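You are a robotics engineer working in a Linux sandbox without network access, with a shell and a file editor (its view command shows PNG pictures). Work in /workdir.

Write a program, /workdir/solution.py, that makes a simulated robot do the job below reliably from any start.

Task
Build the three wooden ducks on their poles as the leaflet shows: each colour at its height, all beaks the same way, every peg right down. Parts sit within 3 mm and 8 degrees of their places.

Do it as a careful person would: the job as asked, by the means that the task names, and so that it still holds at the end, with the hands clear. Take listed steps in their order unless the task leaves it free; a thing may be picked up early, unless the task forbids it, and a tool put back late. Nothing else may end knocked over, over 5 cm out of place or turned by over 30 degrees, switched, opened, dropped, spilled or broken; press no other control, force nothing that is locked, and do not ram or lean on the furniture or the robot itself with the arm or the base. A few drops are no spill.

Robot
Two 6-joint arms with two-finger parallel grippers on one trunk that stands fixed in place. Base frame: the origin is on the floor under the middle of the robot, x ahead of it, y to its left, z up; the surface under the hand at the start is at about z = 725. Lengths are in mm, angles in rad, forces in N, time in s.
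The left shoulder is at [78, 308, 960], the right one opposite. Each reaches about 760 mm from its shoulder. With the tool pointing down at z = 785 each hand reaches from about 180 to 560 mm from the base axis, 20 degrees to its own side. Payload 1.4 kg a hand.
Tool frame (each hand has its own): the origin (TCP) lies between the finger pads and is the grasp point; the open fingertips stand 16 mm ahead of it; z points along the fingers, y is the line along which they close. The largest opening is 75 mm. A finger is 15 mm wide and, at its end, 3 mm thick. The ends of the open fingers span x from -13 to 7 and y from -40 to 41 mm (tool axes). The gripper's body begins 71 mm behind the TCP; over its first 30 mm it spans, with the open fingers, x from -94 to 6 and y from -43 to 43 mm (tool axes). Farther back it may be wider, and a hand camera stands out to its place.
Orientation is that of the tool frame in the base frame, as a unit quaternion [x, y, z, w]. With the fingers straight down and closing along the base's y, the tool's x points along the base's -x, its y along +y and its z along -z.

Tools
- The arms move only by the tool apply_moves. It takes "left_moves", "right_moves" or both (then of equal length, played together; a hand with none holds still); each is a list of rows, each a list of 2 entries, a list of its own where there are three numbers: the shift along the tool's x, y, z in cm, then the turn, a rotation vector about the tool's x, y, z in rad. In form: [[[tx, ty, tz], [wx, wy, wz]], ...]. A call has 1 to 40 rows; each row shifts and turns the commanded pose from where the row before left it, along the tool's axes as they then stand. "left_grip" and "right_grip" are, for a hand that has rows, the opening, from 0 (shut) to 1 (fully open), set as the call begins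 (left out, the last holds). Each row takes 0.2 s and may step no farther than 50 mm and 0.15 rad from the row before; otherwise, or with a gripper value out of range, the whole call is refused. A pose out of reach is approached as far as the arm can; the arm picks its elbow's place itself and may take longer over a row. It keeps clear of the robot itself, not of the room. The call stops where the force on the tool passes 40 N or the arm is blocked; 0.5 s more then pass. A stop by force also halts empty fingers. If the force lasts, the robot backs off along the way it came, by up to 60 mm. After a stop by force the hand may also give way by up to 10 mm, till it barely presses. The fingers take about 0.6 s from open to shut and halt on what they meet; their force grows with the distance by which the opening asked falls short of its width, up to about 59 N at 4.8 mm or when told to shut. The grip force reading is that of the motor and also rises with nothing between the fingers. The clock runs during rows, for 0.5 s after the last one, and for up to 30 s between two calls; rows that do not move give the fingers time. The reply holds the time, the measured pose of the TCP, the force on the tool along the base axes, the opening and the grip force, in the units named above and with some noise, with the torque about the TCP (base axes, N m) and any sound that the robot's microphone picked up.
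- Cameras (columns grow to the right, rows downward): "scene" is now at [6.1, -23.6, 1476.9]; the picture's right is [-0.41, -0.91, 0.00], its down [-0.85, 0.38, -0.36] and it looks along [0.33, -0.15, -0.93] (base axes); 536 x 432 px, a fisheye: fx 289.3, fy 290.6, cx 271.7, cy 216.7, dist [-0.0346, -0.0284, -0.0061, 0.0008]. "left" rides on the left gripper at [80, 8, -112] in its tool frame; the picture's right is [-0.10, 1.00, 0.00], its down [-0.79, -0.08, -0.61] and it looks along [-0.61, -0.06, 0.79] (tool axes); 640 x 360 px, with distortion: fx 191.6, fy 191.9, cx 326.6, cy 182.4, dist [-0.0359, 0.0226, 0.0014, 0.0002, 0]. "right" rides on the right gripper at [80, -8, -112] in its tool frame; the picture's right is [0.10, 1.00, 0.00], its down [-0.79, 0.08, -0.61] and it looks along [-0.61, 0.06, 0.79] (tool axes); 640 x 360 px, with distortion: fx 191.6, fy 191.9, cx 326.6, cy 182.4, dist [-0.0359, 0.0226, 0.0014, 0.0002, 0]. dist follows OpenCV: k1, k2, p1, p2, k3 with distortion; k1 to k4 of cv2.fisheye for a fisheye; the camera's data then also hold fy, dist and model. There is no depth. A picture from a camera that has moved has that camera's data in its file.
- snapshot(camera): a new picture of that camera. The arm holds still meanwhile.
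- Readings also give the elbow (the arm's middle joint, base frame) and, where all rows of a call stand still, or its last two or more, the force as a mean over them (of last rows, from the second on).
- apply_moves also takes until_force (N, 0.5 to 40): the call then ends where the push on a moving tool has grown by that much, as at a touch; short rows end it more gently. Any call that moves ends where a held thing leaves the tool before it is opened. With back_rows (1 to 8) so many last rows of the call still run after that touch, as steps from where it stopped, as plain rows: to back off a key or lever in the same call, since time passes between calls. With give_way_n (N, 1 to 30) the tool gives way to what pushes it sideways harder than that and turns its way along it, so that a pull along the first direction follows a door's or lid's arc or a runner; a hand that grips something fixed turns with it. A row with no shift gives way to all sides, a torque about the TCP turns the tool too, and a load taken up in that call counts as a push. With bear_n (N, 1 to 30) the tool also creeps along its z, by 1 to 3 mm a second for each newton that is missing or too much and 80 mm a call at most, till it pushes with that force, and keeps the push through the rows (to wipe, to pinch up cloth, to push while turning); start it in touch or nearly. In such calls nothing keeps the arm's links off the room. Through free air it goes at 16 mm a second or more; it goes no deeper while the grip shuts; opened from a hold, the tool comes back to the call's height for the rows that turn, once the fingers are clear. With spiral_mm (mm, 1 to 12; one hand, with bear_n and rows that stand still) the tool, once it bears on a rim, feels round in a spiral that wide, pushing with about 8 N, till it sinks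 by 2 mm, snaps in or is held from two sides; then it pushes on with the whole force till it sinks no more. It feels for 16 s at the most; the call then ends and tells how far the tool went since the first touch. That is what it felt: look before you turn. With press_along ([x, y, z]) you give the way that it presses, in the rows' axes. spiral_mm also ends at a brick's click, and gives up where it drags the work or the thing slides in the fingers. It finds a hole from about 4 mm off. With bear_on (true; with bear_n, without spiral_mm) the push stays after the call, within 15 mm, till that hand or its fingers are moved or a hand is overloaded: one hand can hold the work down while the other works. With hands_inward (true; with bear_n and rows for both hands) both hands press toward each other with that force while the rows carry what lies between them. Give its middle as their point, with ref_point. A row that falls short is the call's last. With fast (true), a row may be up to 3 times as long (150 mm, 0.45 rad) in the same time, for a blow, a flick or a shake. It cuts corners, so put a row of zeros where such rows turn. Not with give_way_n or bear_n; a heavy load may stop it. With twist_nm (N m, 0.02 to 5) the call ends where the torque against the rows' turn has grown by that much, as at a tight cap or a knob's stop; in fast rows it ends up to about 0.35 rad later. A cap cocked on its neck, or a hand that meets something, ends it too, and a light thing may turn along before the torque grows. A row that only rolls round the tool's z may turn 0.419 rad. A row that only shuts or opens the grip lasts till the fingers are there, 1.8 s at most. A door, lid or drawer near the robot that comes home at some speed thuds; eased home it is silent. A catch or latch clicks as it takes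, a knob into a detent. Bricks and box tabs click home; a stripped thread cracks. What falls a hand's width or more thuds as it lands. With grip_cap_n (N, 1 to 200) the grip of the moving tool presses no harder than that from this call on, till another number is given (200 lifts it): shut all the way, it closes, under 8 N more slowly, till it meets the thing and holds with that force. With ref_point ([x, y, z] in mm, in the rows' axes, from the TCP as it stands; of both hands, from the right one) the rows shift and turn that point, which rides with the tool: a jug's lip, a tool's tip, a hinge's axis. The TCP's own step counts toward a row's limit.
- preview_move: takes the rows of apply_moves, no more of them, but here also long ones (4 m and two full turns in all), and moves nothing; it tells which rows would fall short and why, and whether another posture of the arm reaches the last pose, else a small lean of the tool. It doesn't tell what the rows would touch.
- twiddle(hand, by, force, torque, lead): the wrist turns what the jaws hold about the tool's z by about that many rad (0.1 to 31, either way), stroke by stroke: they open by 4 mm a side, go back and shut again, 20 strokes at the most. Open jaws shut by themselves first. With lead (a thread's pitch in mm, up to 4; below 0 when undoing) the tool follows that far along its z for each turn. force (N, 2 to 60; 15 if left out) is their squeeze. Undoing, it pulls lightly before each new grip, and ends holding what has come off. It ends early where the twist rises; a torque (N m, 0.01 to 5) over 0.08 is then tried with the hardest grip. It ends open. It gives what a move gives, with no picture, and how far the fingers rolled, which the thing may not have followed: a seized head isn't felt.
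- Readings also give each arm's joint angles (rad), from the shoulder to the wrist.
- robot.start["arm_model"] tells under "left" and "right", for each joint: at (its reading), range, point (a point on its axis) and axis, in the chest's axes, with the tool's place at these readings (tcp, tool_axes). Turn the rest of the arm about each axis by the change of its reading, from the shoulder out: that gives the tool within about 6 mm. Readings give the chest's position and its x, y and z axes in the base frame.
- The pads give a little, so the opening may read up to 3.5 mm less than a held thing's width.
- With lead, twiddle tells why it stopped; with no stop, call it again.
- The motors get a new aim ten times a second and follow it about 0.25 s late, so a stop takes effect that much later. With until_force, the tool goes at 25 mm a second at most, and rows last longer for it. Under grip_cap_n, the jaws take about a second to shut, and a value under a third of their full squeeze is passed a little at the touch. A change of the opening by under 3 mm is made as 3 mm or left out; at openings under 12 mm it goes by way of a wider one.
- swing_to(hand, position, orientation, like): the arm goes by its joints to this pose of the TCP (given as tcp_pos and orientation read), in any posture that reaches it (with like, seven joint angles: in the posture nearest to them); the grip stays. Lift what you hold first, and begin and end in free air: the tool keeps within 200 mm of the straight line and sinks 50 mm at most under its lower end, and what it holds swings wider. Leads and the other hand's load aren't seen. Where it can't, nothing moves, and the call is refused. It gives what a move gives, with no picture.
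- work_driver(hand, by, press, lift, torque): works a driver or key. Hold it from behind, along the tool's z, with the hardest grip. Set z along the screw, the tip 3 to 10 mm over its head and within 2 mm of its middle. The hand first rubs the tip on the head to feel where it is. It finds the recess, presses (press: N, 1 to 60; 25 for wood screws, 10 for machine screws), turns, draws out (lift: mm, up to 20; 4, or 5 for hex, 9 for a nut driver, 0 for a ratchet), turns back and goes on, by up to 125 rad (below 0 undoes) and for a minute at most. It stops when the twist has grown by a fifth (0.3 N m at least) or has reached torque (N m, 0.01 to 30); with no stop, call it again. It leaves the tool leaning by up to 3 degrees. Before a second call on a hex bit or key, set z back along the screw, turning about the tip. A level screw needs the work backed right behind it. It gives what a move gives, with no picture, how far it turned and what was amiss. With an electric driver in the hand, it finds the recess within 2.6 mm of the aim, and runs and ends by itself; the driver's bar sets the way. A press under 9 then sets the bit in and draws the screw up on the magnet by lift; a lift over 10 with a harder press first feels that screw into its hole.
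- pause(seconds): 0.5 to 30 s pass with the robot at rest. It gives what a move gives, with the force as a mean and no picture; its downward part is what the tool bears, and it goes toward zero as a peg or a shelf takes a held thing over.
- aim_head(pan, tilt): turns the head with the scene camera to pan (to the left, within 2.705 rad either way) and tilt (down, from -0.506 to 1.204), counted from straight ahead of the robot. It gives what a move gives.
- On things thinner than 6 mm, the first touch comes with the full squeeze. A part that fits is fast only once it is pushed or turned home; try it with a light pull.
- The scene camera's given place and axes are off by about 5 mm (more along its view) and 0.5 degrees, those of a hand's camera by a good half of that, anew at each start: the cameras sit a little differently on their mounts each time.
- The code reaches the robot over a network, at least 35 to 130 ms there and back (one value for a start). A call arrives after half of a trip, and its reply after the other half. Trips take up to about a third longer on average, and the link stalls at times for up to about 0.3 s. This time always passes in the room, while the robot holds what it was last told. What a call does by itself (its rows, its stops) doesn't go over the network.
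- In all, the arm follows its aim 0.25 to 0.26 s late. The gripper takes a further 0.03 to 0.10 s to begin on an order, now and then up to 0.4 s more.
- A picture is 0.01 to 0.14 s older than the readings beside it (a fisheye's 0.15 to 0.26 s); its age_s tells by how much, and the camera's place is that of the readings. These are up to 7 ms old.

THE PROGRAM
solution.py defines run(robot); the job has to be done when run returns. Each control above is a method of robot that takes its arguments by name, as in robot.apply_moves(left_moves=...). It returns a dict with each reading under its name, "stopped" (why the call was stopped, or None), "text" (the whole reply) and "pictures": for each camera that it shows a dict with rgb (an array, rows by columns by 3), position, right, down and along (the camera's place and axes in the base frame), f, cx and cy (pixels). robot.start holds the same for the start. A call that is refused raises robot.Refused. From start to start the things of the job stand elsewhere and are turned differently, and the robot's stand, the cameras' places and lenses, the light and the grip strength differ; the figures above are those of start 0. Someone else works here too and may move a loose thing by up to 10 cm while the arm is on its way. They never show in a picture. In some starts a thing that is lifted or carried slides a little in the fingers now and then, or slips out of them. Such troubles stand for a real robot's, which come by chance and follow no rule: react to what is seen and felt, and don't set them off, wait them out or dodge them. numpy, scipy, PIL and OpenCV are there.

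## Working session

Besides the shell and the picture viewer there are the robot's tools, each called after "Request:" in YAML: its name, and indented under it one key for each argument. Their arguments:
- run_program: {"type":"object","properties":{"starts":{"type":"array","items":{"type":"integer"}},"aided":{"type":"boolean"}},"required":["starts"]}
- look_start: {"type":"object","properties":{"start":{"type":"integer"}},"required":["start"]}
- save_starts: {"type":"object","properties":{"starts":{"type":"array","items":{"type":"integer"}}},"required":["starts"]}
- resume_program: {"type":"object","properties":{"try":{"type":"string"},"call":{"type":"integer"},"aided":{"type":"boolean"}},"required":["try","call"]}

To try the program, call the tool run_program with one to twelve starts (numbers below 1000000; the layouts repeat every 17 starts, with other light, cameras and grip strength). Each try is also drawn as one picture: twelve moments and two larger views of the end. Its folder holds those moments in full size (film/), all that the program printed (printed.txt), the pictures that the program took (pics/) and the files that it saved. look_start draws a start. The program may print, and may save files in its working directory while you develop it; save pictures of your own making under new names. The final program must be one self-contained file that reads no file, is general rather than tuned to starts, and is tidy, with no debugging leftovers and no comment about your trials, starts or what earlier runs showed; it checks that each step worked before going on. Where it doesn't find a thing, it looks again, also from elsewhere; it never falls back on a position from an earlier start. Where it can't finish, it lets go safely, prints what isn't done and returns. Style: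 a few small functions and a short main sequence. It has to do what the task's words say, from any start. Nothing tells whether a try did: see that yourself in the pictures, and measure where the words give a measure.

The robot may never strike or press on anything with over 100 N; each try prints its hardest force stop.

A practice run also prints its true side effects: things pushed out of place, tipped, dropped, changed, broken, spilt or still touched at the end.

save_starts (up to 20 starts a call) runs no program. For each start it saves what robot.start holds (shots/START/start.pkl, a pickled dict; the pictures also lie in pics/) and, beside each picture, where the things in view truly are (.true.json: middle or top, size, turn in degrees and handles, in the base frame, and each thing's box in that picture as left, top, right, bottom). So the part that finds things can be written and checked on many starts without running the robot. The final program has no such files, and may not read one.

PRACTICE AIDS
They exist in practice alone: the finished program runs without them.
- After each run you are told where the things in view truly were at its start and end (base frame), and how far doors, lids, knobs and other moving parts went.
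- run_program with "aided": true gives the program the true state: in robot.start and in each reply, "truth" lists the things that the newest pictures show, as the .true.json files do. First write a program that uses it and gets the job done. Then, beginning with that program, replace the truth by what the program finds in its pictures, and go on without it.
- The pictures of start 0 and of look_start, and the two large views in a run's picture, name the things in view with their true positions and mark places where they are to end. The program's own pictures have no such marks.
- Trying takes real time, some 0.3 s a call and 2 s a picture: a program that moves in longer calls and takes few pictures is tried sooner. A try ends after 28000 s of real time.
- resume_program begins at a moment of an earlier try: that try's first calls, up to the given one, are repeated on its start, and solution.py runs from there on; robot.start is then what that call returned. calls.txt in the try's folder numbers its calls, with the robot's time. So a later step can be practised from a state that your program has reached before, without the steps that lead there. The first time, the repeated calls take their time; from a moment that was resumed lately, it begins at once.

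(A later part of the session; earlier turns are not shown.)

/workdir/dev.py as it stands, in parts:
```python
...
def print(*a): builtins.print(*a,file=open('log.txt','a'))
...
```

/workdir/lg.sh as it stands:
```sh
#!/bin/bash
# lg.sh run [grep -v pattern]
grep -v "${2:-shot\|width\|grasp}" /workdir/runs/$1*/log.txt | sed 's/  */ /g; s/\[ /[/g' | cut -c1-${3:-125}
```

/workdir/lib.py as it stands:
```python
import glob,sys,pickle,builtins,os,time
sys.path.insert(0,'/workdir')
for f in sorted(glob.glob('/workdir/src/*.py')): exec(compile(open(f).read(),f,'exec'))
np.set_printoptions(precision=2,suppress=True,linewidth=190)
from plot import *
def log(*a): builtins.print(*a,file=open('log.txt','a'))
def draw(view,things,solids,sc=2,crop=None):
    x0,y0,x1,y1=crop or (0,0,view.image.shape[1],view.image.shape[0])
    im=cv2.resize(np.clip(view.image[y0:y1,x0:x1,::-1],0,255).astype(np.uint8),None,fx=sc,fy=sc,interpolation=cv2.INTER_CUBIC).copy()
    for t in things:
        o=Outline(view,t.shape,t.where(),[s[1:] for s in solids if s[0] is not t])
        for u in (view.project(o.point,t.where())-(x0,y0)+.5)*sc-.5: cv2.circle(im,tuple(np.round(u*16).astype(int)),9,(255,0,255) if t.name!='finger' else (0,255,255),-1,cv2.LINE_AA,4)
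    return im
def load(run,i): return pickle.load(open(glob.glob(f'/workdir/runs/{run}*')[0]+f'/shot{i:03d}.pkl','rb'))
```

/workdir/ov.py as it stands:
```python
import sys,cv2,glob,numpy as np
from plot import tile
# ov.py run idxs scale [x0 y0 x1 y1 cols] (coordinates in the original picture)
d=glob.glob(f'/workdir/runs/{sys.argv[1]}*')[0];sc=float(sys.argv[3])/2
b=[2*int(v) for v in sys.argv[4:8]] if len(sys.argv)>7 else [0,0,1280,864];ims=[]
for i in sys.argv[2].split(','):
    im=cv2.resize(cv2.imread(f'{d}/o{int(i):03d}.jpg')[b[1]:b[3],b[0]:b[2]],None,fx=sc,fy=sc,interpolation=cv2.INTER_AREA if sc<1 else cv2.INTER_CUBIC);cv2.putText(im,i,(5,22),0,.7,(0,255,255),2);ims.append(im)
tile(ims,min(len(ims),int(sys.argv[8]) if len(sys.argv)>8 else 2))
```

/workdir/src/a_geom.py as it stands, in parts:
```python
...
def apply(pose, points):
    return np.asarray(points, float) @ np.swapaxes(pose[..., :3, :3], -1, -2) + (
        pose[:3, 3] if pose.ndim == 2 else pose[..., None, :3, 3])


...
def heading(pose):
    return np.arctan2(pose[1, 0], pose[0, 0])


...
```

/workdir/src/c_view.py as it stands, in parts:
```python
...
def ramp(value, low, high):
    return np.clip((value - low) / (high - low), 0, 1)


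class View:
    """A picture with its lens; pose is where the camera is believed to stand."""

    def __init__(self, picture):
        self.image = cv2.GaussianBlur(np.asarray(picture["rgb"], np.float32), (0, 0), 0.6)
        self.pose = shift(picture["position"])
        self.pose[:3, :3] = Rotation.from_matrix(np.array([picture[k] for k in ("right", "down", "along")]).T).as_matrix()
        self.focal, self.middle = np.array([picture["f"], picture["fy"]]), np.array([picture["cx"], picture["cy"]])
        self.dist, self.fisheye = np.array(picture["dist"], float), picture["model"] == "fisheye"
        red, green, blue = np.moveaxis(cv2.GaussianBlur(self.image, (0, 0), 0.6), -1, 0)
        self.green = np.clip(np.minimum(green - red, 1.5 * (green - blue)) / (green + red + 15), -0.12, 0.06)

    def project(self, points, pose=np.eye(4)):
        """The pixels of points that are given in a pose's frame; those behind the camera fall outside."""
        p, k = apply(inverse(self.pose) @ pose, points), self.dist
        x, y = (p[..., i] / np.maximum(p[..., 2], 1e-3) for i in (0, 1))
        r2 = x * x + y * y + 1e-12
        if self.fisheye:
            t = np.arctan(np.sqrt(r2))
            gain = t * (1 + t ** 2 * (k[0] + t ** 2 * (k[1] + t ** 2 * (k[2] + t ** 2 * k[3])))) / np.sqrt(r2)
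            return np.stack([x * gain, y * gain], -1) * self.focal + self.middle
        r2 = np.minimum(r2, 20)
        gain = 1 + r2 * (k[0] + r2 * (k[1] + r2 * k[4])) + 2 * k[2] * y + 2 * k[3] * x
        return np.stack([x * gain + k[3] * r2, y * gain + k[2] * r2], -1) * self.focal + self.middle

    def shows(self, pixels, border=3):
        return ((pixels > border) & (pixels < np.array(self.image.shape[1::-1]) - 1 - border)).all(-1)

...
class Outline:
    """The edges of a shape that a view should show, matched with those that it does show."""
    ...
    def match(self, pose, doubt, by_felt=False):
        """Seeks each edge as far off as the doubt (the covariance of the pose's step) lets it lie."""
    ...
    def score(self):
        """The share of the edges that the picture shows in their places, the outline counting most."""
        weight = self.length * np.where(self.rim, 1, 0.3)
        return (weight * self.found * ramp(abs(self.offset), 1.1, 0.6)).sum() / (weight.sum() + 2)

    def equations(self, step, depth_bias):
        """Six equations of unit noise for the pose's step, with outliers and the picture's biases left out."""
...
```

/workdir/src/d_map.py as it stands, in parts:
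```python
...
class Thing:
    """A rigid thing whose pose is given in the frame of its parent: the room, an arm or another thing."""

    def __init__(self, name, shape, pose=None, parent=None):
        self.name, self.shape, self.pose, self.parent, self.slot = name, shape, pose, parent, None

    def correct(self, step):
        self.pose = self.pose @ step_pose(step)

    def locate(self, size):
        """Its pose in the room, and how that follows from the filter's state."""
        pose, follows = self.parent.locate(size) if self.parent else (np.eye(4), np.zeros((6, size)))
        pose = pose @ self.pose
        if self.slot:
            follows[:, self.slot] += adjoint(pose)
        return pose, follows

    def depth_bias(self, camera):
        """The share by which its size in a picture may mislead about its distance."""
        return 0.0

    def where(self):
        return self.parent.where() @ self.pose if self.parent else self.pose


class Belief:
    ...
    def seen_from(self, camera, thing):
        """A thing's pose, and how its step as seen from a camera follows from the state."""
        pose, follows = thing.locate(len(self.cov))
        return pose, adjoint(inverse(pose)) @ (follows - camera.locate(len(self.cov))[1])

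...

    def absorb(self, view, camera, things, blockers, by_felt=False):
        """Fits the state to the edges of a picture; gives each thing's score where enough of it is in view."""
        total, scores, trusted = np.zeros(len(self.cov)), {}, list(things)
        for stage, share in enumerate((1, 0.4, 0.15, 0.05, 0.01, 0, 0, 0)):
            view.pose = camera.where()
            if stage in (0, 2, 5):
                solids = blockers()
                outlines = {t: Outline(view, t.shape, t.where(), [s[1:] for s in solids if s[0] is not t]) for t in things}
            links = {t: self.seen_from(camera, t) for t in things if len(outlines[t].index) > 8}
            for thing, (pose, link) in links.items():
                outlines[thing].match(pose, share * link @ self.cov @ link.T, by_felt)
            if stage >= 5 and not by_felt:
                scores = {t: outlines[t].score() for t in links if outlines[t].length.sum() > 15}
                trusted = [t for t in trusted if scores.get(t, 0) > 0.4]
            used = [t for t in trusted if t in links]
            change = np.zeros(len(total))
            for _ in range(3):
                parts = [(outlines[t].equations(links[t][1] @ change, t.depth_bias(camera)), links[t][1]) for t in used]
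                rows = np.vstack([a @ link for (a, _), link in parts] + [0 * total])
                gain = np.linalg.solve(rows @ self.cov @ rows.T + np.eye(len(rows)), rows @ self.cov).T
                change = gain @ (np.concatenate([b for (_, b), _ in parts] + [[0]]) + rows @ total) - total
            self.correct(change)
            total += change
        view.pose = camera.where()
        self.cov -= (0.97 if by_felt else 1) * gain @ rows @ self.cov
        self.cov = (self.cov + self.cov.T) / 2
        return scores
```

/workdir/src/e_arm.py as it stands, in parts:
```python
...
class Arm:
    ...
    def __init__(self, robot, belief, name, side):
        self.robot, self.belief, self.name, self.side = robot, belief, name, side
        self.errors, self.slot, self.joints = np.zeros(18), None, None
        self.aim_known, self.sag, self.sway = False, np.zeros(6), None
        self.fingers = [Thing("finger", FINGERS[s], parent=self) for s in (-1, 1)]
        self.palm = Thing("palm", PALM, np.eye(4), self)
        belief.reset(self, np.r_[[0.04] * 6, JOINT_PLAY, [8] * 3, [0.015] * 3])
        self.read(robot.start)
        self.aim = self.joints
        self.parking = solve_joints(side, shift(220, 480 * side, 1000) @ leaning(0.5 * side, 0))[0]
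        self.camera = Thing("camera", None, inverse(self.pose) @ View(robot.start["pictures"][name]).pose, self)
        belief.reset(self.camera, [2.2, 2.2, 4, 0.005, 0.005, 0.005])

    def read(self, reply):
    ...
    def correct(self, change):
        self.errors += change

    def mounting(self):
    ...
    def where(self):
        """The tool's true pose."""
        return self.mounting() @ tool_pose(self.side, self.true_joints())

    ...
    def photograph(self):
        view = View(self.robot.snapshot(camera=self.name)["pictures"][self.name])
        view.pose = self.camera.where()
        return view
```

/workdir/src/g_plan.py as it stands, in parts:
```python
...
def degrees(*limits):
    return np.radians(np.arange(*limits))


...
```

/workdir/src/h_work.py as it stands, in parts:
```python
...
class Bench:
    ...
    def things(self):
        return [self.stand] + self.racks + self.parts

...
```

```bash
cd /workdir; ./lg.sh 024 "shot\|width\|grasp\|lookout\|drift\|lowest\|after" 130
```

```text
PICK short pole right cost 0.4 lev 0 skew 0.0 w 16 z [0.91 -0.01 -0.42] call 27
TO 0 cost 0.0 [559.92 132.16 770.22] z [0.91 -0.02 -0.42] call 38
 hover 2 [1.62 1.25 5.27] [-0.65 -0.49 0. ] [0.05 0.02 -0.12]
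 lean [-1.46 0.43 -1.56]
 stir [-0.03 -0.36 -4.8 ]
 seen [-0.24 -0.5 -5.32] [0.42 -0.13 -0.17]
 pressed [0.05 -0.94 -11.31]
 seat [-0.1 -0.5 -11.94] [0.41 -0.42 -0.61] [1. 0.5 0.5]
 -> short pole [559.08 132.1 799.11] yaw 87.9 [([560.0, 132.0, 799.0], -91.0, 0)]
PICK middle pole right cost 0.1 lev 0 skew 0.0 w 16 z [0.71 -0. -0.71] call 62
TO 0 cost 0.0 [560.37 -62.3 770.15] z [0.69 -0. -0.72] call 73
 hover 0 [1.33 1.08 1.28] [0.24 0.64 0. ] [0.38 0.14 -0.02]
 lean [-0.79 0.56 -1.28]
 stir [0.53 -0.39 -4.6 ]
 seen [-0.38 -0.34 -5.28] [0.29 -0.14 -0.22]
 pressed [-0.47 -0.03 -12.11]
 seat [0.21 -0.1 -11.21] [0.23 -0.63 -0.52] [1. -0.1 0.4]
 -> middle pole [561.07 -62.4 814.05] yaw 89.5 [([560.0, -62.0, 814.0], -91.0, 0)]
PICK long pole right cost 0.1 lev 0 skew 0.0 w 16 z [0.71 -0.01 -0.71] call 95
TO 0 cost 0.0 [561.34 34.81 770.07] z [0.7 -0.01 -0.72] call 106
 hover 6 [1.85 0.14 3.31] [-0.65 -1.21 0. ] [0.27 0.17 0.17]
 lean [-1.93 -1.37 -0.97]
 stir [-1.13 -0.42 0.36]
 stir [0.78 0.59 0.65]
 stir [0.46 -0.78 0.44]
 seen [-2.03 0.87 -0.44] [0.34 0.02 -0.4 ]
 hover 3 [2.17 1.53 3.75] [-0.65 0.01 0. ] [0.13 0.12 0.19]
 lean [-1.91 -0.42 -0.25]
 stir [-0.23 -0.54 0.58]
 stir [-1.45 -0.57 0.07]
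 stir [-0.26 -1.37 0.55]
 seen [-0.61 -1.2 0.54] [0.19 0.51 -0.26]
 hover 7 [3.53 2.39 2.72] [1.48 1.29 0. ] [-0.2 -0.22 0.14]
 lean [-1.42 -0.55 0.12]
 stir [0.09 -2.3 0.65]
 stir [0.27 -0.79 1.07]
 stir [-0.45 -0.28 1.16]
 seen [-0.06 -0.7 0.61] [0.14 0.47 0.02]
 hover 6 [4.63 3.4 5.59] [0.41 1.13 0. ] [-0.19 -0.38 0.03]
 lean [-0.49 0.4 -0.71]
 stir [-0.96 -0.53 0.23]
 stir [0.28 -1.21 0.3 ]
 stir [0.3 -1.53 0.31]
 seen [-0.45 -0.53 -0.27] [0.26 -0.05 -0.11]
 hover 7 [6.84 1.99 6.41] [2.01 -0.62 0. ] [-0.66 -0.33 -0.2 ]
 lean [0.1 -0.75 -1.09]
 stir [-1.04 -0.32 -0.04]
 stir [0.03 -0.9 -0.19]
 stir [-1.24 -0.68 0.23]
 seen [-1.37 -0.06 0.21] [0.35 -0.01 -0.18]
 hover 1 [5.41 3.52 7.32] [-0.11 0.54 0. ] [-0.4 -0.35 -0.09]
 lean [-1.7 1.7 -1.4]
 stir [-2.6 -1.37 -0.3 ]
 stir [-1.11 -0.33 -0.88]
 stir [-1.54 -0.96 -1.15]
 seen [-1.6 -0.35 -1.28] [0.38 0.13 0.09]
 hover 3 [1.59 0.31 1.96] [0.11 -0.48 0. ] [0.17 0.08 0.1 ]
 lean [-3.27 -1.41 -1.92]
 stir [0.43 -2.29 -0.77]
 stir [-0.1 -1.46 -1.15]
 stir [0.11 -2.29 -1.4 ]
 seen [-0.67 -0.88 -1.96] [0.49 0.21 0.08]
 hover 2 [4.5 1.48 3.51] [1.85 0.06 0. ] [0.09 0.05 0.01]
 lean [-0.96 -0.56 -2.99]
 stir [-0.33 -0.96 -2.06]
 stir [-0. -0.1 -1.95]
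 stir [1.68 0.71 -2.44]
 seen [1.27 1.45 -2.6 ] [0.31 0.17 0.18]
 pressed [7.05 2.3 -4.03]
 seat [8.61 3.5 -3.48] [-0.75 -0.5 -0.17] [3.9 4. 0.2]
 -> long pole [562.91 34.68 829.04] yaw 90.6 [([560.0, 35.0, 749.0], -90.0, 0)]
PICK red duck body left cost 1.6 lev 0 skew 0.0 w 21.8 z [-0. -0.64 -0.77] call 242
TO 0 cost 1.4 [561.98 132.05 839.93] z [0. -0.63 -0.77] call 253
 hover 4 [1.25 -0.75 3.89] [-0.2 0.53 0. ] [-0.13 -0.03 0.44]
 lean [0.55 -0.43 2.22]
 stir [-1. 1.63 -5.55]
 seen [0.04 -0.36 -5.61] [2.05 -0.3 0.11]
 pressed [1.53 -2.41 -9.65]
 seat [1.29 -0.87 -7.49] [-0.7 1.8 -0.29] [4.2 0. 1.4]
 -> red duck body [561.69 127.34 850.04] yaw 90.4 [([560.0, 126.0, 850.0], -90.0, 0)]
PICK blue duck body right cost 1.3 lev 0 skew 0.0 w 21.8 z [-0.12 0.76 -0.64] call 281
TO 0 cost 1.0 [563.44 -61.14 870.24] z [0.01 0.75 -0.66] call 292
 hover 7 [-1.44 1.26 3.65] [-2.55 -0.09 0. ] [0.94 0.23 0.81]
 lean [-4.18 -2.41 -3.18]
 stir [-0.54 -1.56 2.1 ]
 stir [2.03 0.91 1.95]
 stir [2.71 -1.48 2.46]
 seen [3.34 -1.28 4.14] [0.2 -0.52 -0.64]
 hover 7 [-1.09 0.37 3.17] [-2.05 -0.81 0. ] [0.73 0.33 0.13]
 lean [-2.6 1.51 2.46]
 stir [1.19 0.21 2.85]
 stir [2.18 0.34 3.39]
 stir [0.69 1.28 2.78]
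 seen [3.59 -0. 1.11] [0.82 -0.65 -0.8 ]
 hover 7 [1.42 1.35 8.8 ] [-1.25 -1.9 0. ] [0.1 0.09 -0.47]
 lean [-0.14 1.25 0.96]
 stir [1.3 1.4 1.96]
 stir [3.08 -0.96 2.63]
 stir [1.53 -1.78 1.93]
 seen [2.38 -3.65 0.99] [0.65 -0.19 -1.55]
 hover 7 [0.21 1.88 10.46] [-2.96 -1.98 0. ] [-0.25 -0.02 -0.99]
 lean [-2.22 0.43 0.26]
 stir [-0.93 -0.59 -3.5 ]
 stir [1.7 0.24 1.01]
 stir [0.99 0.08 1.74]
 seen [1.08 -1.03 1.13] [0.8 -0.91 -1.16]
 hover 7 [1.63 1.56 9.48] [-1.25 -1.94 0. ] [-0.12 -0.02 -1.17]
 lean [-1.22 -1.39 0.53]
 stir [0.89 0.74 1.72]
 stir [1.12 -0.87 2.61]
 stir [1.98 -0.05 1.41]
 seen [2.02 -1.75 1.47] [0.17 -0.86 -1.85]
 hover 7 [2.72 2.54 11.05] [-0.63 -1.54 0. ] [-0.43 0.02 -1.46]
 lean [0.63 0.32 1.19]
 stir [3.14 1.26 2.56]
 stir [3.48 0.39 2.18]
 stir [1.9 -0.57 2.36]
 seen [0.25 -1.45 1.5 ] [0.21 -0.52 -1.78]
 hover 7 [-0.55 -0.24 10.83] [-3.83 -4.23 0. ] [0.08 -0.29 -1.63]
 lean [-5.89 -5.65 0.83]
 stir [-0.74 -4.61 2.97]
 stir [-0.4 -3.39 2.23]
 stir [-1.32 -4.31 1.93]
 seen [-2.31 -5.1 1.63] [-0.02 -0.15 -1.42]
 hover 7 [1.36 2.45 16.01] [-3.49 -3.46 0. ] [-0.75 -0.37 -1.23]
 lean [-1.95 -2.12 0.78]
 stir [0.28 -0.88 2.11]
 stir [0.49 -1. 2.12]
 stir [-0.24 -1.62 2.25]
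 seen [-1.17 -3.66 1.44] [0.15 -0.31 -2.09]
```

```bash
cd /workdir && cat > t24.py <<'E'
from lib import *
# t24.py run a b name [step]: estimate against truth
run=sys.argv[1];a,b=int(sys.argv[2]),int(sys.argv[3]);nm=sys.argv[4];st=int(sys.argv[5]) if len(sys.argv)>5 else 1
rec=pickle.load(open(glob.glob(f'runs/{run}*')[0]+'/rec.pkl','rb'))
for r in [r for r in rec if a<=r['i']<=b][::st]:
    p=load(run,r['i']);o=f"{r['i']}{r['arm'][0]}"
    for t in r['things']:
        if nm in t[0] or t[0]=='stand':
            k=t[0] if 'pole' in t[0] else t[0].split()[-1];sh=STAND if k=='stand' else KINDS[k].shape;c=apply(t[1],sh.centre)
            tr=sorted([u for u in p['truth'] or [] if t[0] in u['name']],key=lambda u:np.linalg.norm(c-u['centre']))
            if tr and np.linalg.norm(c-tr[0]['centre'])<40: u=tr[0];o+=f" | {np.array(u['centre'],int)} {u['yaw']:.0f} {u['tilt']:.0f} err {(c-u['centre']).round(1)} {(np.degrees(heading(t[1]))-u['yaw']+45)%90-45:.1f} {np.degrees(np.arccos(min(t[1][2,2],1))):.1f} s {t[3] or 0:.2f}"
    print(' '.join(o.split()))
E
grep -n "PICK\|TO \|seen" runs/024_start13/log.txt | cut -c1-30 | head -24 | tr '\n' ' '; sed -n '/TO 0 cost 0.0 \[561.34/,+6p' runs/024_start13/log.txt | cut -c1-120; python3 t24.py 024 40 84 "long pole" 1 | head -46
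```

```text
11:PICK short pole right cost  18:TO 0 cost 0.0 [559.92 132.1 32:    seen [-0.24 -0.5  -5.32 41:PICK middle pole right cost 48:TO 0 cost 0.0 [560.37 -62.3 62:    seen [-0.38 -0.34 -5.28 71:PICK long pole right cost 0 78:TO 0 cost 0.0 [561.34  34.8 94:    seen [-2.03  0.87 -0.44 106:    seen [-0.61 -1.2   0.5 120:    seen [-0.06 -0.7   0.6 132:    seen [-0.45 -0.53 -0.2 142:    seen [-1.37 -0.06  0.2 154:    seen [-1.6  -0.35 -1.2 166:    seen [-0.67 -0.88 -1.9 178:    seen [ 1.27  1.45 -2.6 187:PICK red duck body left co 194:TO 0 cost 1.4 [561.98 132. 210:    seen [ 0.04 -0.36 -5.6 219:PICK blue duck body right  226:TO 0 cost 1.0 [563.44 -61. 240:    seen [ 3.34 -1.28  4.1 248:    seen [ 3.59 -0.    1.1 256:    seen [ 2.38 -3.65  0.9 TO 0 cost 0.0 [561.34  34.81 770.07] z [ 0.7  -0.01 -0.72] call 106
  lookout [ 49.74 203.06  65.14] own [-141.12   -4.66  155.67]
    shot 47 l [-0.77  1.34 -4.39] felt 0.93 stand 0.72 long pol 0.89
    shot 48 r [ 0.11  0.03 -0.63] felt 0.99 stand 0.78 long pol 0.94
  drift [-5.9  -3.18 -7.82]
    shot 49 l [-0.02  0.26 -0.34] felt 0.68 stand 0.75 long pol 0.68
    shot 50 r [-0.27 -0.75 -0.31] felt 0.96 stand 0.78 long pol 0.94
40r | [560 35 749] -90 0 err [ 1.3 -0.2 0.1] -0.1 0.2 s 0.83 | [ 450 -305 813] -90 0 err [-0.2 -0. 0.5] -1.2 0.1 s 0.00
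41l | [560 35 749] -90 0 err [ 1.5 -0.2 0.1] -0.0 0.2 s 0.05 | [ 450 -305 813] -90 0 err [-0.2 -0. 0.5] -1.2 0.1 s 0.49
42r | [560 35 749] -90 0 err [ 1.4 -0.2 0.1] -0.1 0.2 s 0.90 | [ 450 -305 813] -90 0 err [-0.2 -0. 0.5] -1.2 0.1 s 0.00
43r | [560 35 749] -90 0 err [1.1 0.1 0.1] -0.1 0.2 s 0.94 | [ 450 -305 813] -90 0 err [-0.2 -0. 0.5] -1.1 0.1 s 0.86
44r | [560 35 749] -90 0 err [1. 0.1 0.1] -0.0 0.2 s 0.94 | [ 450 -305 813] -90 0 err [-0.2 0. 0.5] -1.1 0.1 s 0.91
45r | [560 35 749] -90 0 err [0.9 0.2 0.1] -0.0 0.2 s 0.86 | [ 450 -305 813] -90 0 err [-0.2 0. 0.5] -1.0 0.0 s 0.92
46r | [560 35 749] -90 0 err [0.9 0.2 0.1] 0.0 0.2 s 0.83 | [ 450 -305 813] -90 0 err [ 0.4 0.3 -0.5] -0.0 1.0 s 0.87
47l | [560 35 749] -90 0 err [0.7 0.2 0.1] 0.0 0.2 s 0.72 | [558 35 870] -90 1 err [-0.1 0.7 0.5] 0.2 0.6 s 0.89
48r | [560 35 749] -90 0 err [0.6 0.2 0.1] 0.1 0.2 s 0.78 | [558 35 870] -90 1 err [-0.1 0.8 0.7] 0.4 0.7 s 0.94
49l | [560 35 749] -90 0 err [0.6 0.2 0.1] 0.1 0.2 s 0.75 | [567 37 852] -90 0 err [1.1 1.5 0.5] 0.2 0.3 s 0.68
50r | [560 35 749] -90 0 err [0.6 0.2 0.1] 0.1 0.2 s 0.78 | [567 37 852] -90 0 err [0.8 0.7 0.1] 0.1 0.3 s 0.94
51l | [560 35 749] -90 0 err [0.6 0.2 0.1] 0.1 0.2 s 0.37 | [562 35 844] -90 1 err [0.5 0.6 1. ] 0.2 0.1 s 0.65
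52r | [560 35 749] -90 0 err [0.5 0.2 0.1] 0.1 0.2 s 0.82 | [562 35 844] -90 1 err [0.5 0.5 0.4] 0.2 0.2 s 0.88
53l | [560 35 749] -90 0 err [1.8 0. 0.1] 0.3 0.2 s 0.50 | [559 34 841] -90 2 err [ 0.6 0.6 -1.2] -0.0 0.4 s 0.51
54r | [560 35 749] -90 0 err [ 1.8 -0.4 0.1] 0.3 0.2 s 0.21 | [559 34 841] -90 2 err [ 0.9 1.5 -0.4] -0.1 0.2 s 0.83
55l | [560 35 749] -90 0 err [ 1.8 -0.4 0.1] 0.2 0.2 s 0.52 | [564 34 844] -90 1 err [0.4 1.2 0.4] 0.5 0.1 s 0.46
56r | [560 35 749] -90 0 err [ 1.8 -0.5 0.1] 0.2 0.2 s 0.20 | [564 34 844] -90 1 err [0.4 0.5 0.3] 0.5 0.1 s 0.85
57l | [560 35 749] -90 0 err [ 1.8 -0.6 0.1] 0.2 0.2 s 0.38 | [563 35 845] -90 1 err [ 0.9 1.2 -0. ] 0.4 0.1 s 0.67
58r | [560 35 749] -90 0 err [ 1.8 -0.6 0.1] 0.2 0.2 s 0.19 | [563 35 844] -90 1 err [0.9 1.1 0.8] 0.4 0.1 s 0.85
59l | [560 35 749] -90 0 err [ 2.6 -0.7 0.1] 0.4 0.2 s 0.52 | [559 33 841] -90 3 err [2.8 0.3 0.7] -0.2 0.3 s 0.47
60r | [560 35 749] -90 0 err [ 2.4 -0.4 0.1] 0.4 0.2 s 0.74 | [559 33 841] -90 3 err [2.8 0.9 0.6] 0.1 0.5 s 0.80
61l | [560 35 749] -90 0 err [ 2.4 -0.4 0.1] 0.4 0.2 s 0.47 | [563 34 845] -90 2 err [1.6 2.8 0.7] 0.5 0.3 s 0.44
62r | [560 35 749] -90 0 err [ 2.4 -0.5 0.1] 0.4 0.2 s 0.12 | [563 34 845] -90 2 err [1.5 2. 0.5] 0.4 0.2 s 0.83
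63l | [560 35 749] -90 0 err [ 2.4 -0.4 0.1] 0.4 0.2 s 0.46 | [565 35 847] -90 2 err [1.2 2. 0.4] 0.3 0.6 s 0.38
64r | [560 35 749] -90 0 err [ 2.4 -0.6 0.1] 0.4 0.2 s 0.18 | [565 35 847] -90 2 err [2.3 1. 0.6] 0.0 0.7 s 0.84
65l | [560 35 749] -90 0 err [ 2.4 -0.6 0.1] 0.4 0.2 s 0.37 | [562 35 845] -90 2 err [2.1 2.3 0.5] 0.5 0.3 s 0.46
66r | [560 35 749] -90 0 err [ 2.4 -0.8 0.1] 0.4 0.2 s 0.15 | [562 35 845] -90 2 err [2.1 1.7 0.3] 0.3 0.3 s 0.82
67l | [560 35 749] -90 0 err [ 3. -0.7 0.1] 0.5 0.2 s 0.58 | [558 33 841] -89 4 err [4. 1.2 1.2] -0.8 0.2 s 0.34
68r | [560 35 749] -90 0 err [ 2.8 -0.5 0.1] 0.5 0.2 s 0.79 | [558 33 841] -89 4 err [4.7 1.3 0.7] -0.4 0.5 s 0.76
69l | [560 35 749] -90 0 err [ 2.9 -0.5 0.1] 0.5 0.2 s 0.42 | [562 34 845] -90 4 err [4.3 1.6 0.4] 0.4 0.3 s 0.37
70r | [560 35 749] -90 0 err [ 2.8 -0.2 0.1] 0.6 0.2 s 0.86 | [562 34 845] -90 4 err [5.9 0.2 0.1] 0.5 0.3 s 0.76
71l | [560 35 749] -90 0 err [ 2.8 -0.2 0.1] 0.6 0.2 s 0.40 | [561 37 847] -89 4 err [ 6. 0.6 -0.4] -0.5 0.5 s 0.30
72r | [560 35 749] -90 0 err [ 2.7 -0.1 0.1] 0.6 0.2 s 0.77 | [561 37 847] -89 4 err [ 5.9 0.8 -0.3] -0.4 0.5 s 0.76
73l | [560 35 749] -90 0 err [ 3.1 -0.1 0.1] 0.6 0.2 s 0.56 | [555 34 841] -89 6 err [ 8. -0.7 0.4] -0.7 0.1 s 0.14
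74r | [560 35 749] -90 0 err [ 2.9 -0.1 0.1] 0.6 0.2 s 0.81 | [555 34 841] -89 6 err [ 7.5 0.3 -0.2] -0.5 0.1 s 0.73
75l | [560 35 749] -90 0 err [ 3. -0.1 0.1] 0.6 0.2 s 0.47 | [562 36 847] -89 5 err [5.1 2.5 0.6] -0.5 0.9 s 0.33
76r | [560 35 749] -90 0 err [ 2.9 -0. 0.1] 0.6 0.2 s 0.84 | [562 36 847] -89 5 err [6.8 0.6 0.5] -0.6 0.9 s 0.70
77l | [560 35 749] -90 0 err [3.3 0. 0.1] 0.7 0.2 s 0.56 | [553 34 841] -89 7 err [8.9 0.2 0.3] -0.6 0.2 s 0.20
78r | [560 35 749] -90 0 err [ 3.1 -0.1 0.1] 0.7 0.2 s 0.81 | [553 34 841] -89 7 err [8.9 0.8 0.3] -0.4 0.2 s 0.70
79l | [560 35 749] -90 0 err [ 3.2 -0.1 0.1] 0.7 0.2 s 0.45 | [558 35 846] -89 7 err [7.8 2.1 0.2] -0.3 0.3 s 0.18
80r | [560 35 749] -90 0 err [3.1 0. 0.1] 0.7 0.2 s 0.84 | [558 36 846] -89 7 err [ 8.4 0.2 -0.3] -0.3 0.3 s 0.69
81l | [560 35 749] -90 0 err [3.1 0. 0.1] 0.7 0.2 s 0.47 | [559 38 849] -89 7 err [ 8.4 0.5 -0.8] -0.4 0.6 s 0.21
82r | [560 35 749] -90 0 err [3.1 0.1 0.1] 0.7 0.2 s 0.80 | [559 38 848] -89 7 err [8.8 0.2 0.4] -0.4 0.7 s 0.68
83l | [560 35 749] -90 0 err [3.2 0. 0.1] 0.7 0.2 s 0.59 | [551 34 840] -88 10 err [10.8 0.2 -0.1] -1.5 0.2 s 0.19
84r | [560 35 749] -90 0 err [3.1 0.1 0.1] 0.7 0.2 s 0.76 | [551 34 840] -88 10 err [10.7 0.8 -0.2] -1.2 0.2 s 0.69
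```

```bash
cd /workdir && python3 ov.py 024 51,53,52,54 1.6 120 20 520 290
```

```text
(no output)
```

View /workdir/v/a.png

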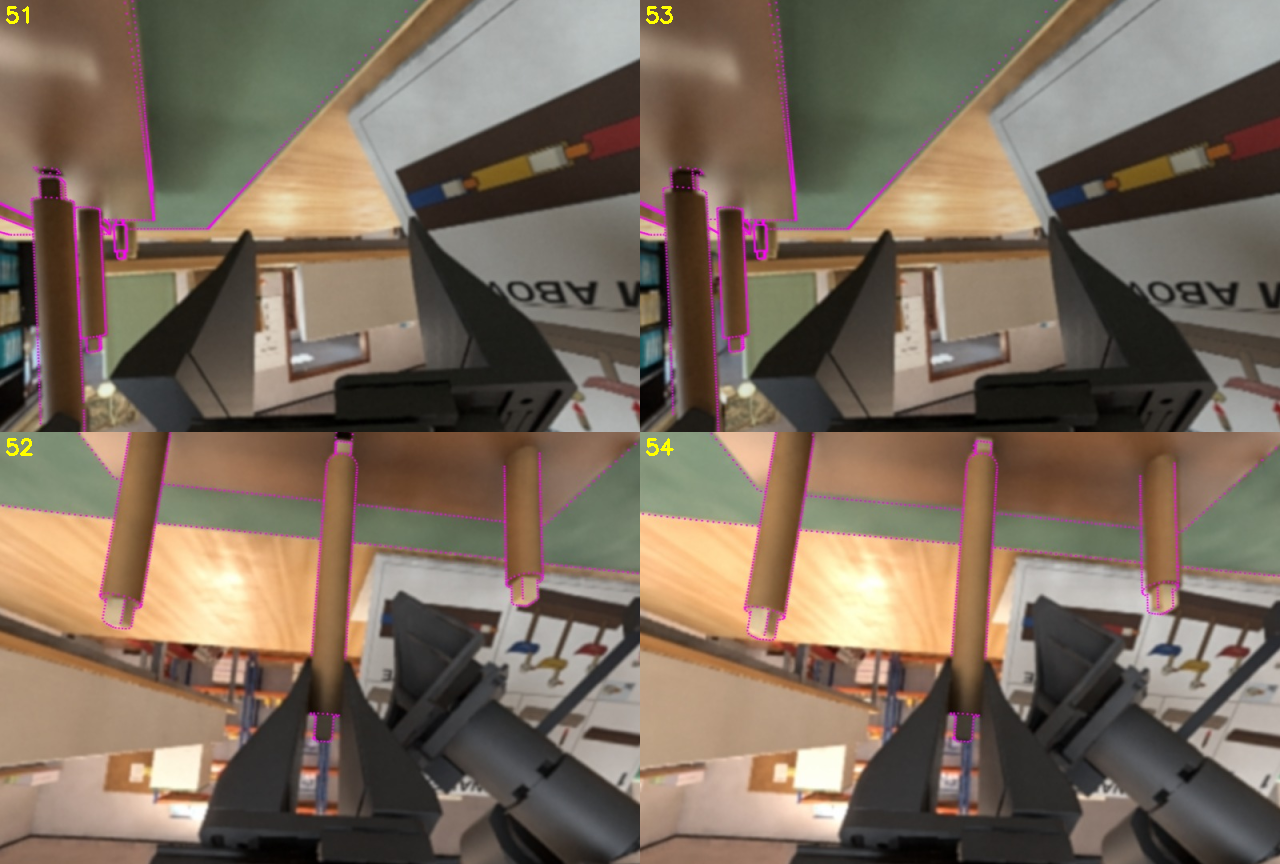

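```bash
cd /workdir && sed -n '226,232p' runs/024_start13/log.txt | cut -c1-130; python3 t24.py 024 105 135 "blue" 3; python3 -c "
from lib import *
for i in range(108,142,4):
    r=load('024',i)['read'];print(i,r['right_tcp_pos'],r['right_joint angles'],r['right_ft_force'])
"; python3 ov.py 024 109,110 1
```

```text
TO 0 cost 1.0 [563.44 -61.14 870.24] z [ 0.01  0.75 -0.66] call 292
  lookout [-198.55  -11.33   32.22] own [   7.06 -159.84   42.84]
    shot 123 l [ 0.43 -0.16 -1.47] felt 0.54 stand 0.90 middle p 0.80 blue duc 0.85
    shot 124 r [ 0.88 -0.45  1.36] felt 0.87 stand 0.19 middle p 0.28 blue duc 0.64
  drift [-1.88 -2.29 -6.21]
    shot 125 l [-0.08  0.07 -0.16] felt 0.51 stand 0.90 middle p 0.81 blue duc 0.90
    shot 126 r [-0.48  0.86 -0.11] felt 0.65 stand 0.94 middle p 0.81 blue duc 0.68
105r | [560 35 749] -90 0 err [ 3. -0.3 0. ] 0.8 0.2 s 0.31 | [414 137 750] -81 0 err [-0.1 0.5 0.4] 0.3 0.2 s 0.00
108l | [560 35 749] -90 0 err [ 2.9 -0. 0. ] 0.8 0.2 s 0.17 | [414 137 750] -81 0 err [-0.1 0.5 0.5] 0.3 0.1 s 0.83
111r | [560 35 749] -90 0 err [2.9 0.1 0.1] 0.8 0.2 s 0.03 | [414 137 750] -81 0 err [-0.1 0.5 0.5] 0.3 0.1 s 0.00
114l | [560 35 749] -90 0 err [3.1 0.5 0.1] 0.9 0.2 s 0.34 | [414 137 750] -81 0 err [-0.2 0.5 0.5] 0.3 0.1 s 0.69
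117r | [560 35 749] -90 0 err [3.1 1.1 0.1] 0.5 0.2 s 0.05 | [414 137 750] -81 0 err [-0.2 0.5 0.5] 0.3 0.1 s 0.00
120r | [560 35 749] -90 0 err [2.8 1.1 0.1] 0.6 0.2 s 0.71 | [414 137 750] -81 0 err [-0.2 0.5 0.6] 0.3 0.1 s 0.52
123l | [560 35 749] -90 0 err [2.6 1.1 0.1] 0.6 0.2 s 0.90 | [563 -72 918] -89 2 err [-0. 2.5 -0.3] -0.2 1.9 s 0.85
126r | [560 35 749] -90 0 err [2.4 1.2 0.1] 0.5 0.2 s 0.94 | [561 -67 903] -89 2 err [3. 1.6 0.7] -0.9 1.5 s 0.68
129l | [560 35 749] -90 0 err [ 2.6 -1.5 0.1] -0.1 0.2 s 0.05 | [562 -70 893] -89 0 err [0.7 2.3 1.7] -0.9 0.3 s 0.31
132r | [560 35 749] -90 0 err [ 1. -2.5 0. ] -0.2 0.2 s 0.89 | [561 -74 893] -89 0 err [1.2 1.5 0.1] -1.3 0.5 s 0.69
135l | [560 35 749] -90 0 err [ 1.1 -2.6 0. ] -0.2 0.2 s 0.05 | [560 -71 892] -88 1 err [1.6 1.2 1.5] -1.0 0.2 s 0.44
108 [458.6, 125.7, 925.0] [0.986, 0.654, 0.0, 1.627, -0.248, 2.3, 0.407] [-0.4, -0.9, 2.1]
112 [458.3, 125.5, 923.4] [0.988, 0.656, 0.0, 1.628, -0.248, 2.3, 0.407] [-0.8, -1.3, 1.0]
116 [458.5, 125.3, 922.5] [0.988, 0.658, 0.0, 1.628, -0.248, 2.3, 0.408] [0.4, -0.6, 1.3]
120 [408.2, 123.0, 787.1] [0.724, 0.901, 0.0, 1.506, 0.099, 0.853, -0.778] [-3.2, -2.8, 1.6]
124 [563.1, -83.1, 929.5] [0.236, 0.935, 0.0, 0.784, 1.096, 0.747, -1.232] [-9.2, -1.1, -3.0]
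128 [563.0, -83.0, 903.9] [0.225, 0.925, 0.0, 0.918, 0.963, 0.709, -1.21] [12.1, 1.8, 1.8]
132 [560.0, -86.1, 903.3] [0.222, 0.92, 0.0, 0.925, 0.981, 0.712, -1.236] [-3.1, -0.7, 0.0]
136 [560.2, -83.8, 903.4] [0.223, 0.946, 0.0, 0.876, 1.025, 0.7, -1.265] [10.3, 1.3, 1.5]
140 [561.2, -86.4, 903.3] [0.218, 0.956, 0.0, 0.855, 1.045, 0.702, -1.278] [1.8, 1.5, -1.4]
```

View /workdir/v/a.png

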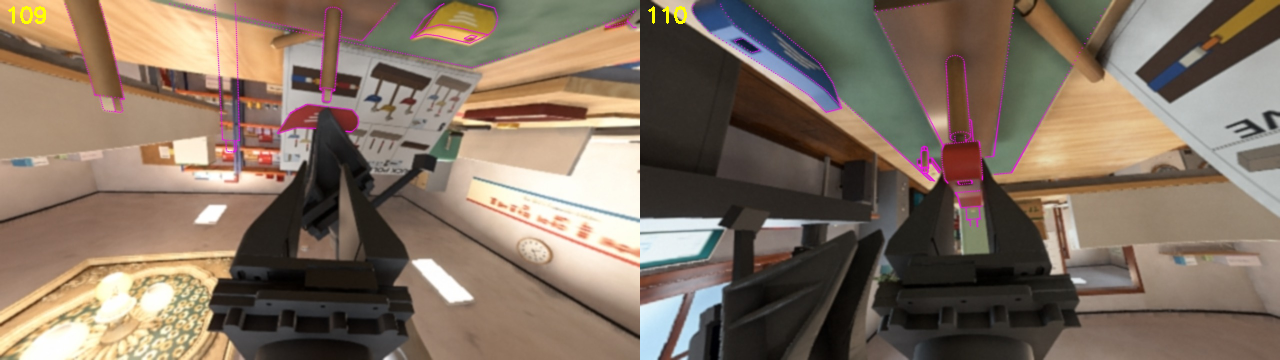

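```bash
cd /workdir && mkdir -p bak && cp -r src bak/src1 && cp exp.py bak/exp1.py && python3 - <<'E'
s=open('src/c_view.py').read()
s=s.replace('''    """A picture with its lens; pose is where the camera is believed to stand."""

    def __init__(self, picture):
''','''    """A picture with its lens; pose is where the camera is believed to stand, and hands what of the robot it shows."""

    def __init__(self, picture, camera=None, hands=()):
        self.camera, self.hands = camera, list(hands)
''')
s=s.replace('''    def project(self, points''','''    @functools.cached_property
    def edge_maps(self):
        """For each of eight directions, how much more edge runs that way near a pixel than all round it."""
        down, right = np.gradient(self.image, axis=(0, 1))
        normals = [(-np.sin(a), np.cos(a)) for a in np.arange(8) * np.pi / 8]
        slopes = np.array([np.linalg.norm(right * np.float32(x) + down * np.float32(y), axis=2) for x, y in normals])
        steepest, maps = slopes.max(0), []
        for slope, (x, y) in zip(slopes, normals):
            beside = [cv2.warpAffine(slope, np.array([[1, 0, k * x], [0, 1, k * y]]), slope.shape[::-1]) for k in (-1, 1)]
            ridge = np.sqrt(ramp(slope, 1.5, 14)) * (slope >= np.maximum(*beside)) * (slope > 0.94 * steepest)
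            near = cv2.GaussianBlur(cv2.dilate(ridge.astype(np.float32), np.ones((3, 3))), (0, 0), 0.7)
            maps.append(near - 0.7 * cv2.blur(near, (21, 21)))
        return np.array(maps, np.float16)

    def project(self, points''')
open('src/c_view.py','w').write(s)

s=open('src/d_map.py').read()
a=s.index('    def absorb(')
s=s[:a]+'''    def copy(self):
        """The state as it is now, for restore."""
        return self.cov.copy(), [dict(vars(member)) for member in self.members]

    def restore(self, state):
        self.cov = state[0].copy()
        for member, values in zip(self.members, state[1]):
            vars(member).update(values)

    def absorb(self, views, things, solids, by_felt=False):
        """Fits the state to the edges in pictures, which the solids may hide; gives the things' outlines."""
        total, outlines, refused = np.zeros(len(self.cov)), {}, set()
        for stage, share in enumerate((1, 0.4, 0.15, 0.05, 0.01, 0, 0, 0)):
            for view in views:
                view.pose = view.camera.where()
            if stage in (0, 2, 5):
                blockers = {t: (t.shape, t.where(), t.blur) for t in solids}
                outlines = {(v, t): Outline(v, t.shape, t.where(), v.hands + [blockers[s] for s in solids if s is not t])
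                            for v in views for t in things}
            links = {(v, t): self.seen_from(v.camera, t) for (v, t), o in outlines.items() if len(o.index) > 8}
            for key, (pose, link) in links.items():
                outlines[key].match(pose, share * link @ self.cov @ link.T, by_felt)
                if stage >= 5 and not by_felt and outlines[key].score() < 0.4:
                    refused.add(key)
            used = [(outlines[v, t], link, t.depth_bias(v.camera)) for (v, t), (_, link) in links.items() if (v, t) not in refused]
            change = np.zeros(len(total))
            for _ in range(3):
                parts = [(*outline.equations(link @ change, bias), link) for outline, link, bias in used]
                rows = np.vstack([a @ link for a, _, link in parts] + [0 * total])
                gain = np.linalg.solve(rows @ self.cov @ rows.T + np.eye(len(rows)), rows @ self.cov).T
                change = gain @ (np.concatenate([b for _, b, _ in parts] + [[0]]) + rows @ total) - total
            self.correct(change)
            total += change
        for view in views:
            view.pose = view.camera.where()
        self.cov -= (0.97 if by_felt else 1) * gain @ rows @ self.cov
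        self.cov = (self.cov + self.cov.T) / 2
        return {thing: [outlines[v, t] for v, t in links if t is thing] for thing in things}


def agreement(outlines):
    """How well pictures show a thing's edges in their places (0 to 1); None where they show too little of it."""
    weights = [np.sqrt(o.length.sum()) * (o.length.sum() > 15) for o in outlines]
    return np.average([o.score() for o in outlines], weights=weights) if any(weights) else None
'''
s=s.replace('''    def __init__(self, name, shape, pose=None, parent=None):
        self.name, self.shape, self.pose, self.parent, self.slot = name, shape, pose, parent, None
''','''    def __init__(self, name, shape, pose=None, parent=None, blur=-0.05):
        self.name, self.shape, self.pose, self.parent, self.blur, self.slot = name, shape, pose, parent, blur, None
''').replace('''the room, an arm or another thing."""''','''the room, an arm or another thing.

    blur: how far beyond its shape it may hide other things."""''')
open('src/d_map.py','w').write(s)

s=open('src/e_arm.py').read()
s=s.replace('Thing("finger", FINGERS[s], parent=self)','Thing("finger", FINGERS[s], parent=self, blur=1)').replace('Thing("palm", PALM, np.eye(4), self)','Thing("palm", PALM, np.eye(4), self, blur=1)')
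s=s.replace("        self.errors += change\n","        self.errors = self.errors + change\n")
s=s.replace('''        view = View(self.robot.snapshot(camera=self.name)["pictures"][self.name])
        view.pose = self.camera.where()
        return view''','''        return View(self.robot.snapshot(camera=self.name)["pictures"][self.name], self.camera)''')
open('src/e_arm.py','w').write(s)
E
python3 - <<'E'
import json,glob,numpy as np
R={}
for s in range(17):
    f=glob.glob(f'/workdir/shots/{s}/**/*.true.json',recursive=True)
    T={}
    for g in f:
        d=json.load(open(g));d=d if isinstance(d,list) else d.get('things',d)
        for t in d: T[(t['name'],tuple(t['centre']))]=t
    b=[t for t in T.values() if 'board' in t['name']]
    if not b: print(s,'no board');continue
    for t in T.values(): R.setdefault(t['name'].split()[-1],[]).append(np.array(t['centre'])-np.r_[b[0]['centre'][:2],0])
    if s<2: print([(t['name'],t['centre'],t['size'],t['yaw']) for t in T.values() if 'leaflet' in t['name']])
for k,v in R.items(): print(k,len(v),np.min(v,0),np.max(v,0))
E
```

```text
[]
[]
10 no board
11 no board
pole 45 [-100. -340.  783.] [-100. -220.  813.]
body 45 [-171.  -41.  736.] [ 40. 424. 750.]
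neck 45 [-173. -421.  732.] [ 94.  -2. 762.]
head 45 [-169.   32.  734.] [ 41. 432. 743.]
board 15 [  0.   0. 736.] [  0.   0. 736.]
stand 15 [ 10.   0. 749.] [ 10.   0. 749.]
```

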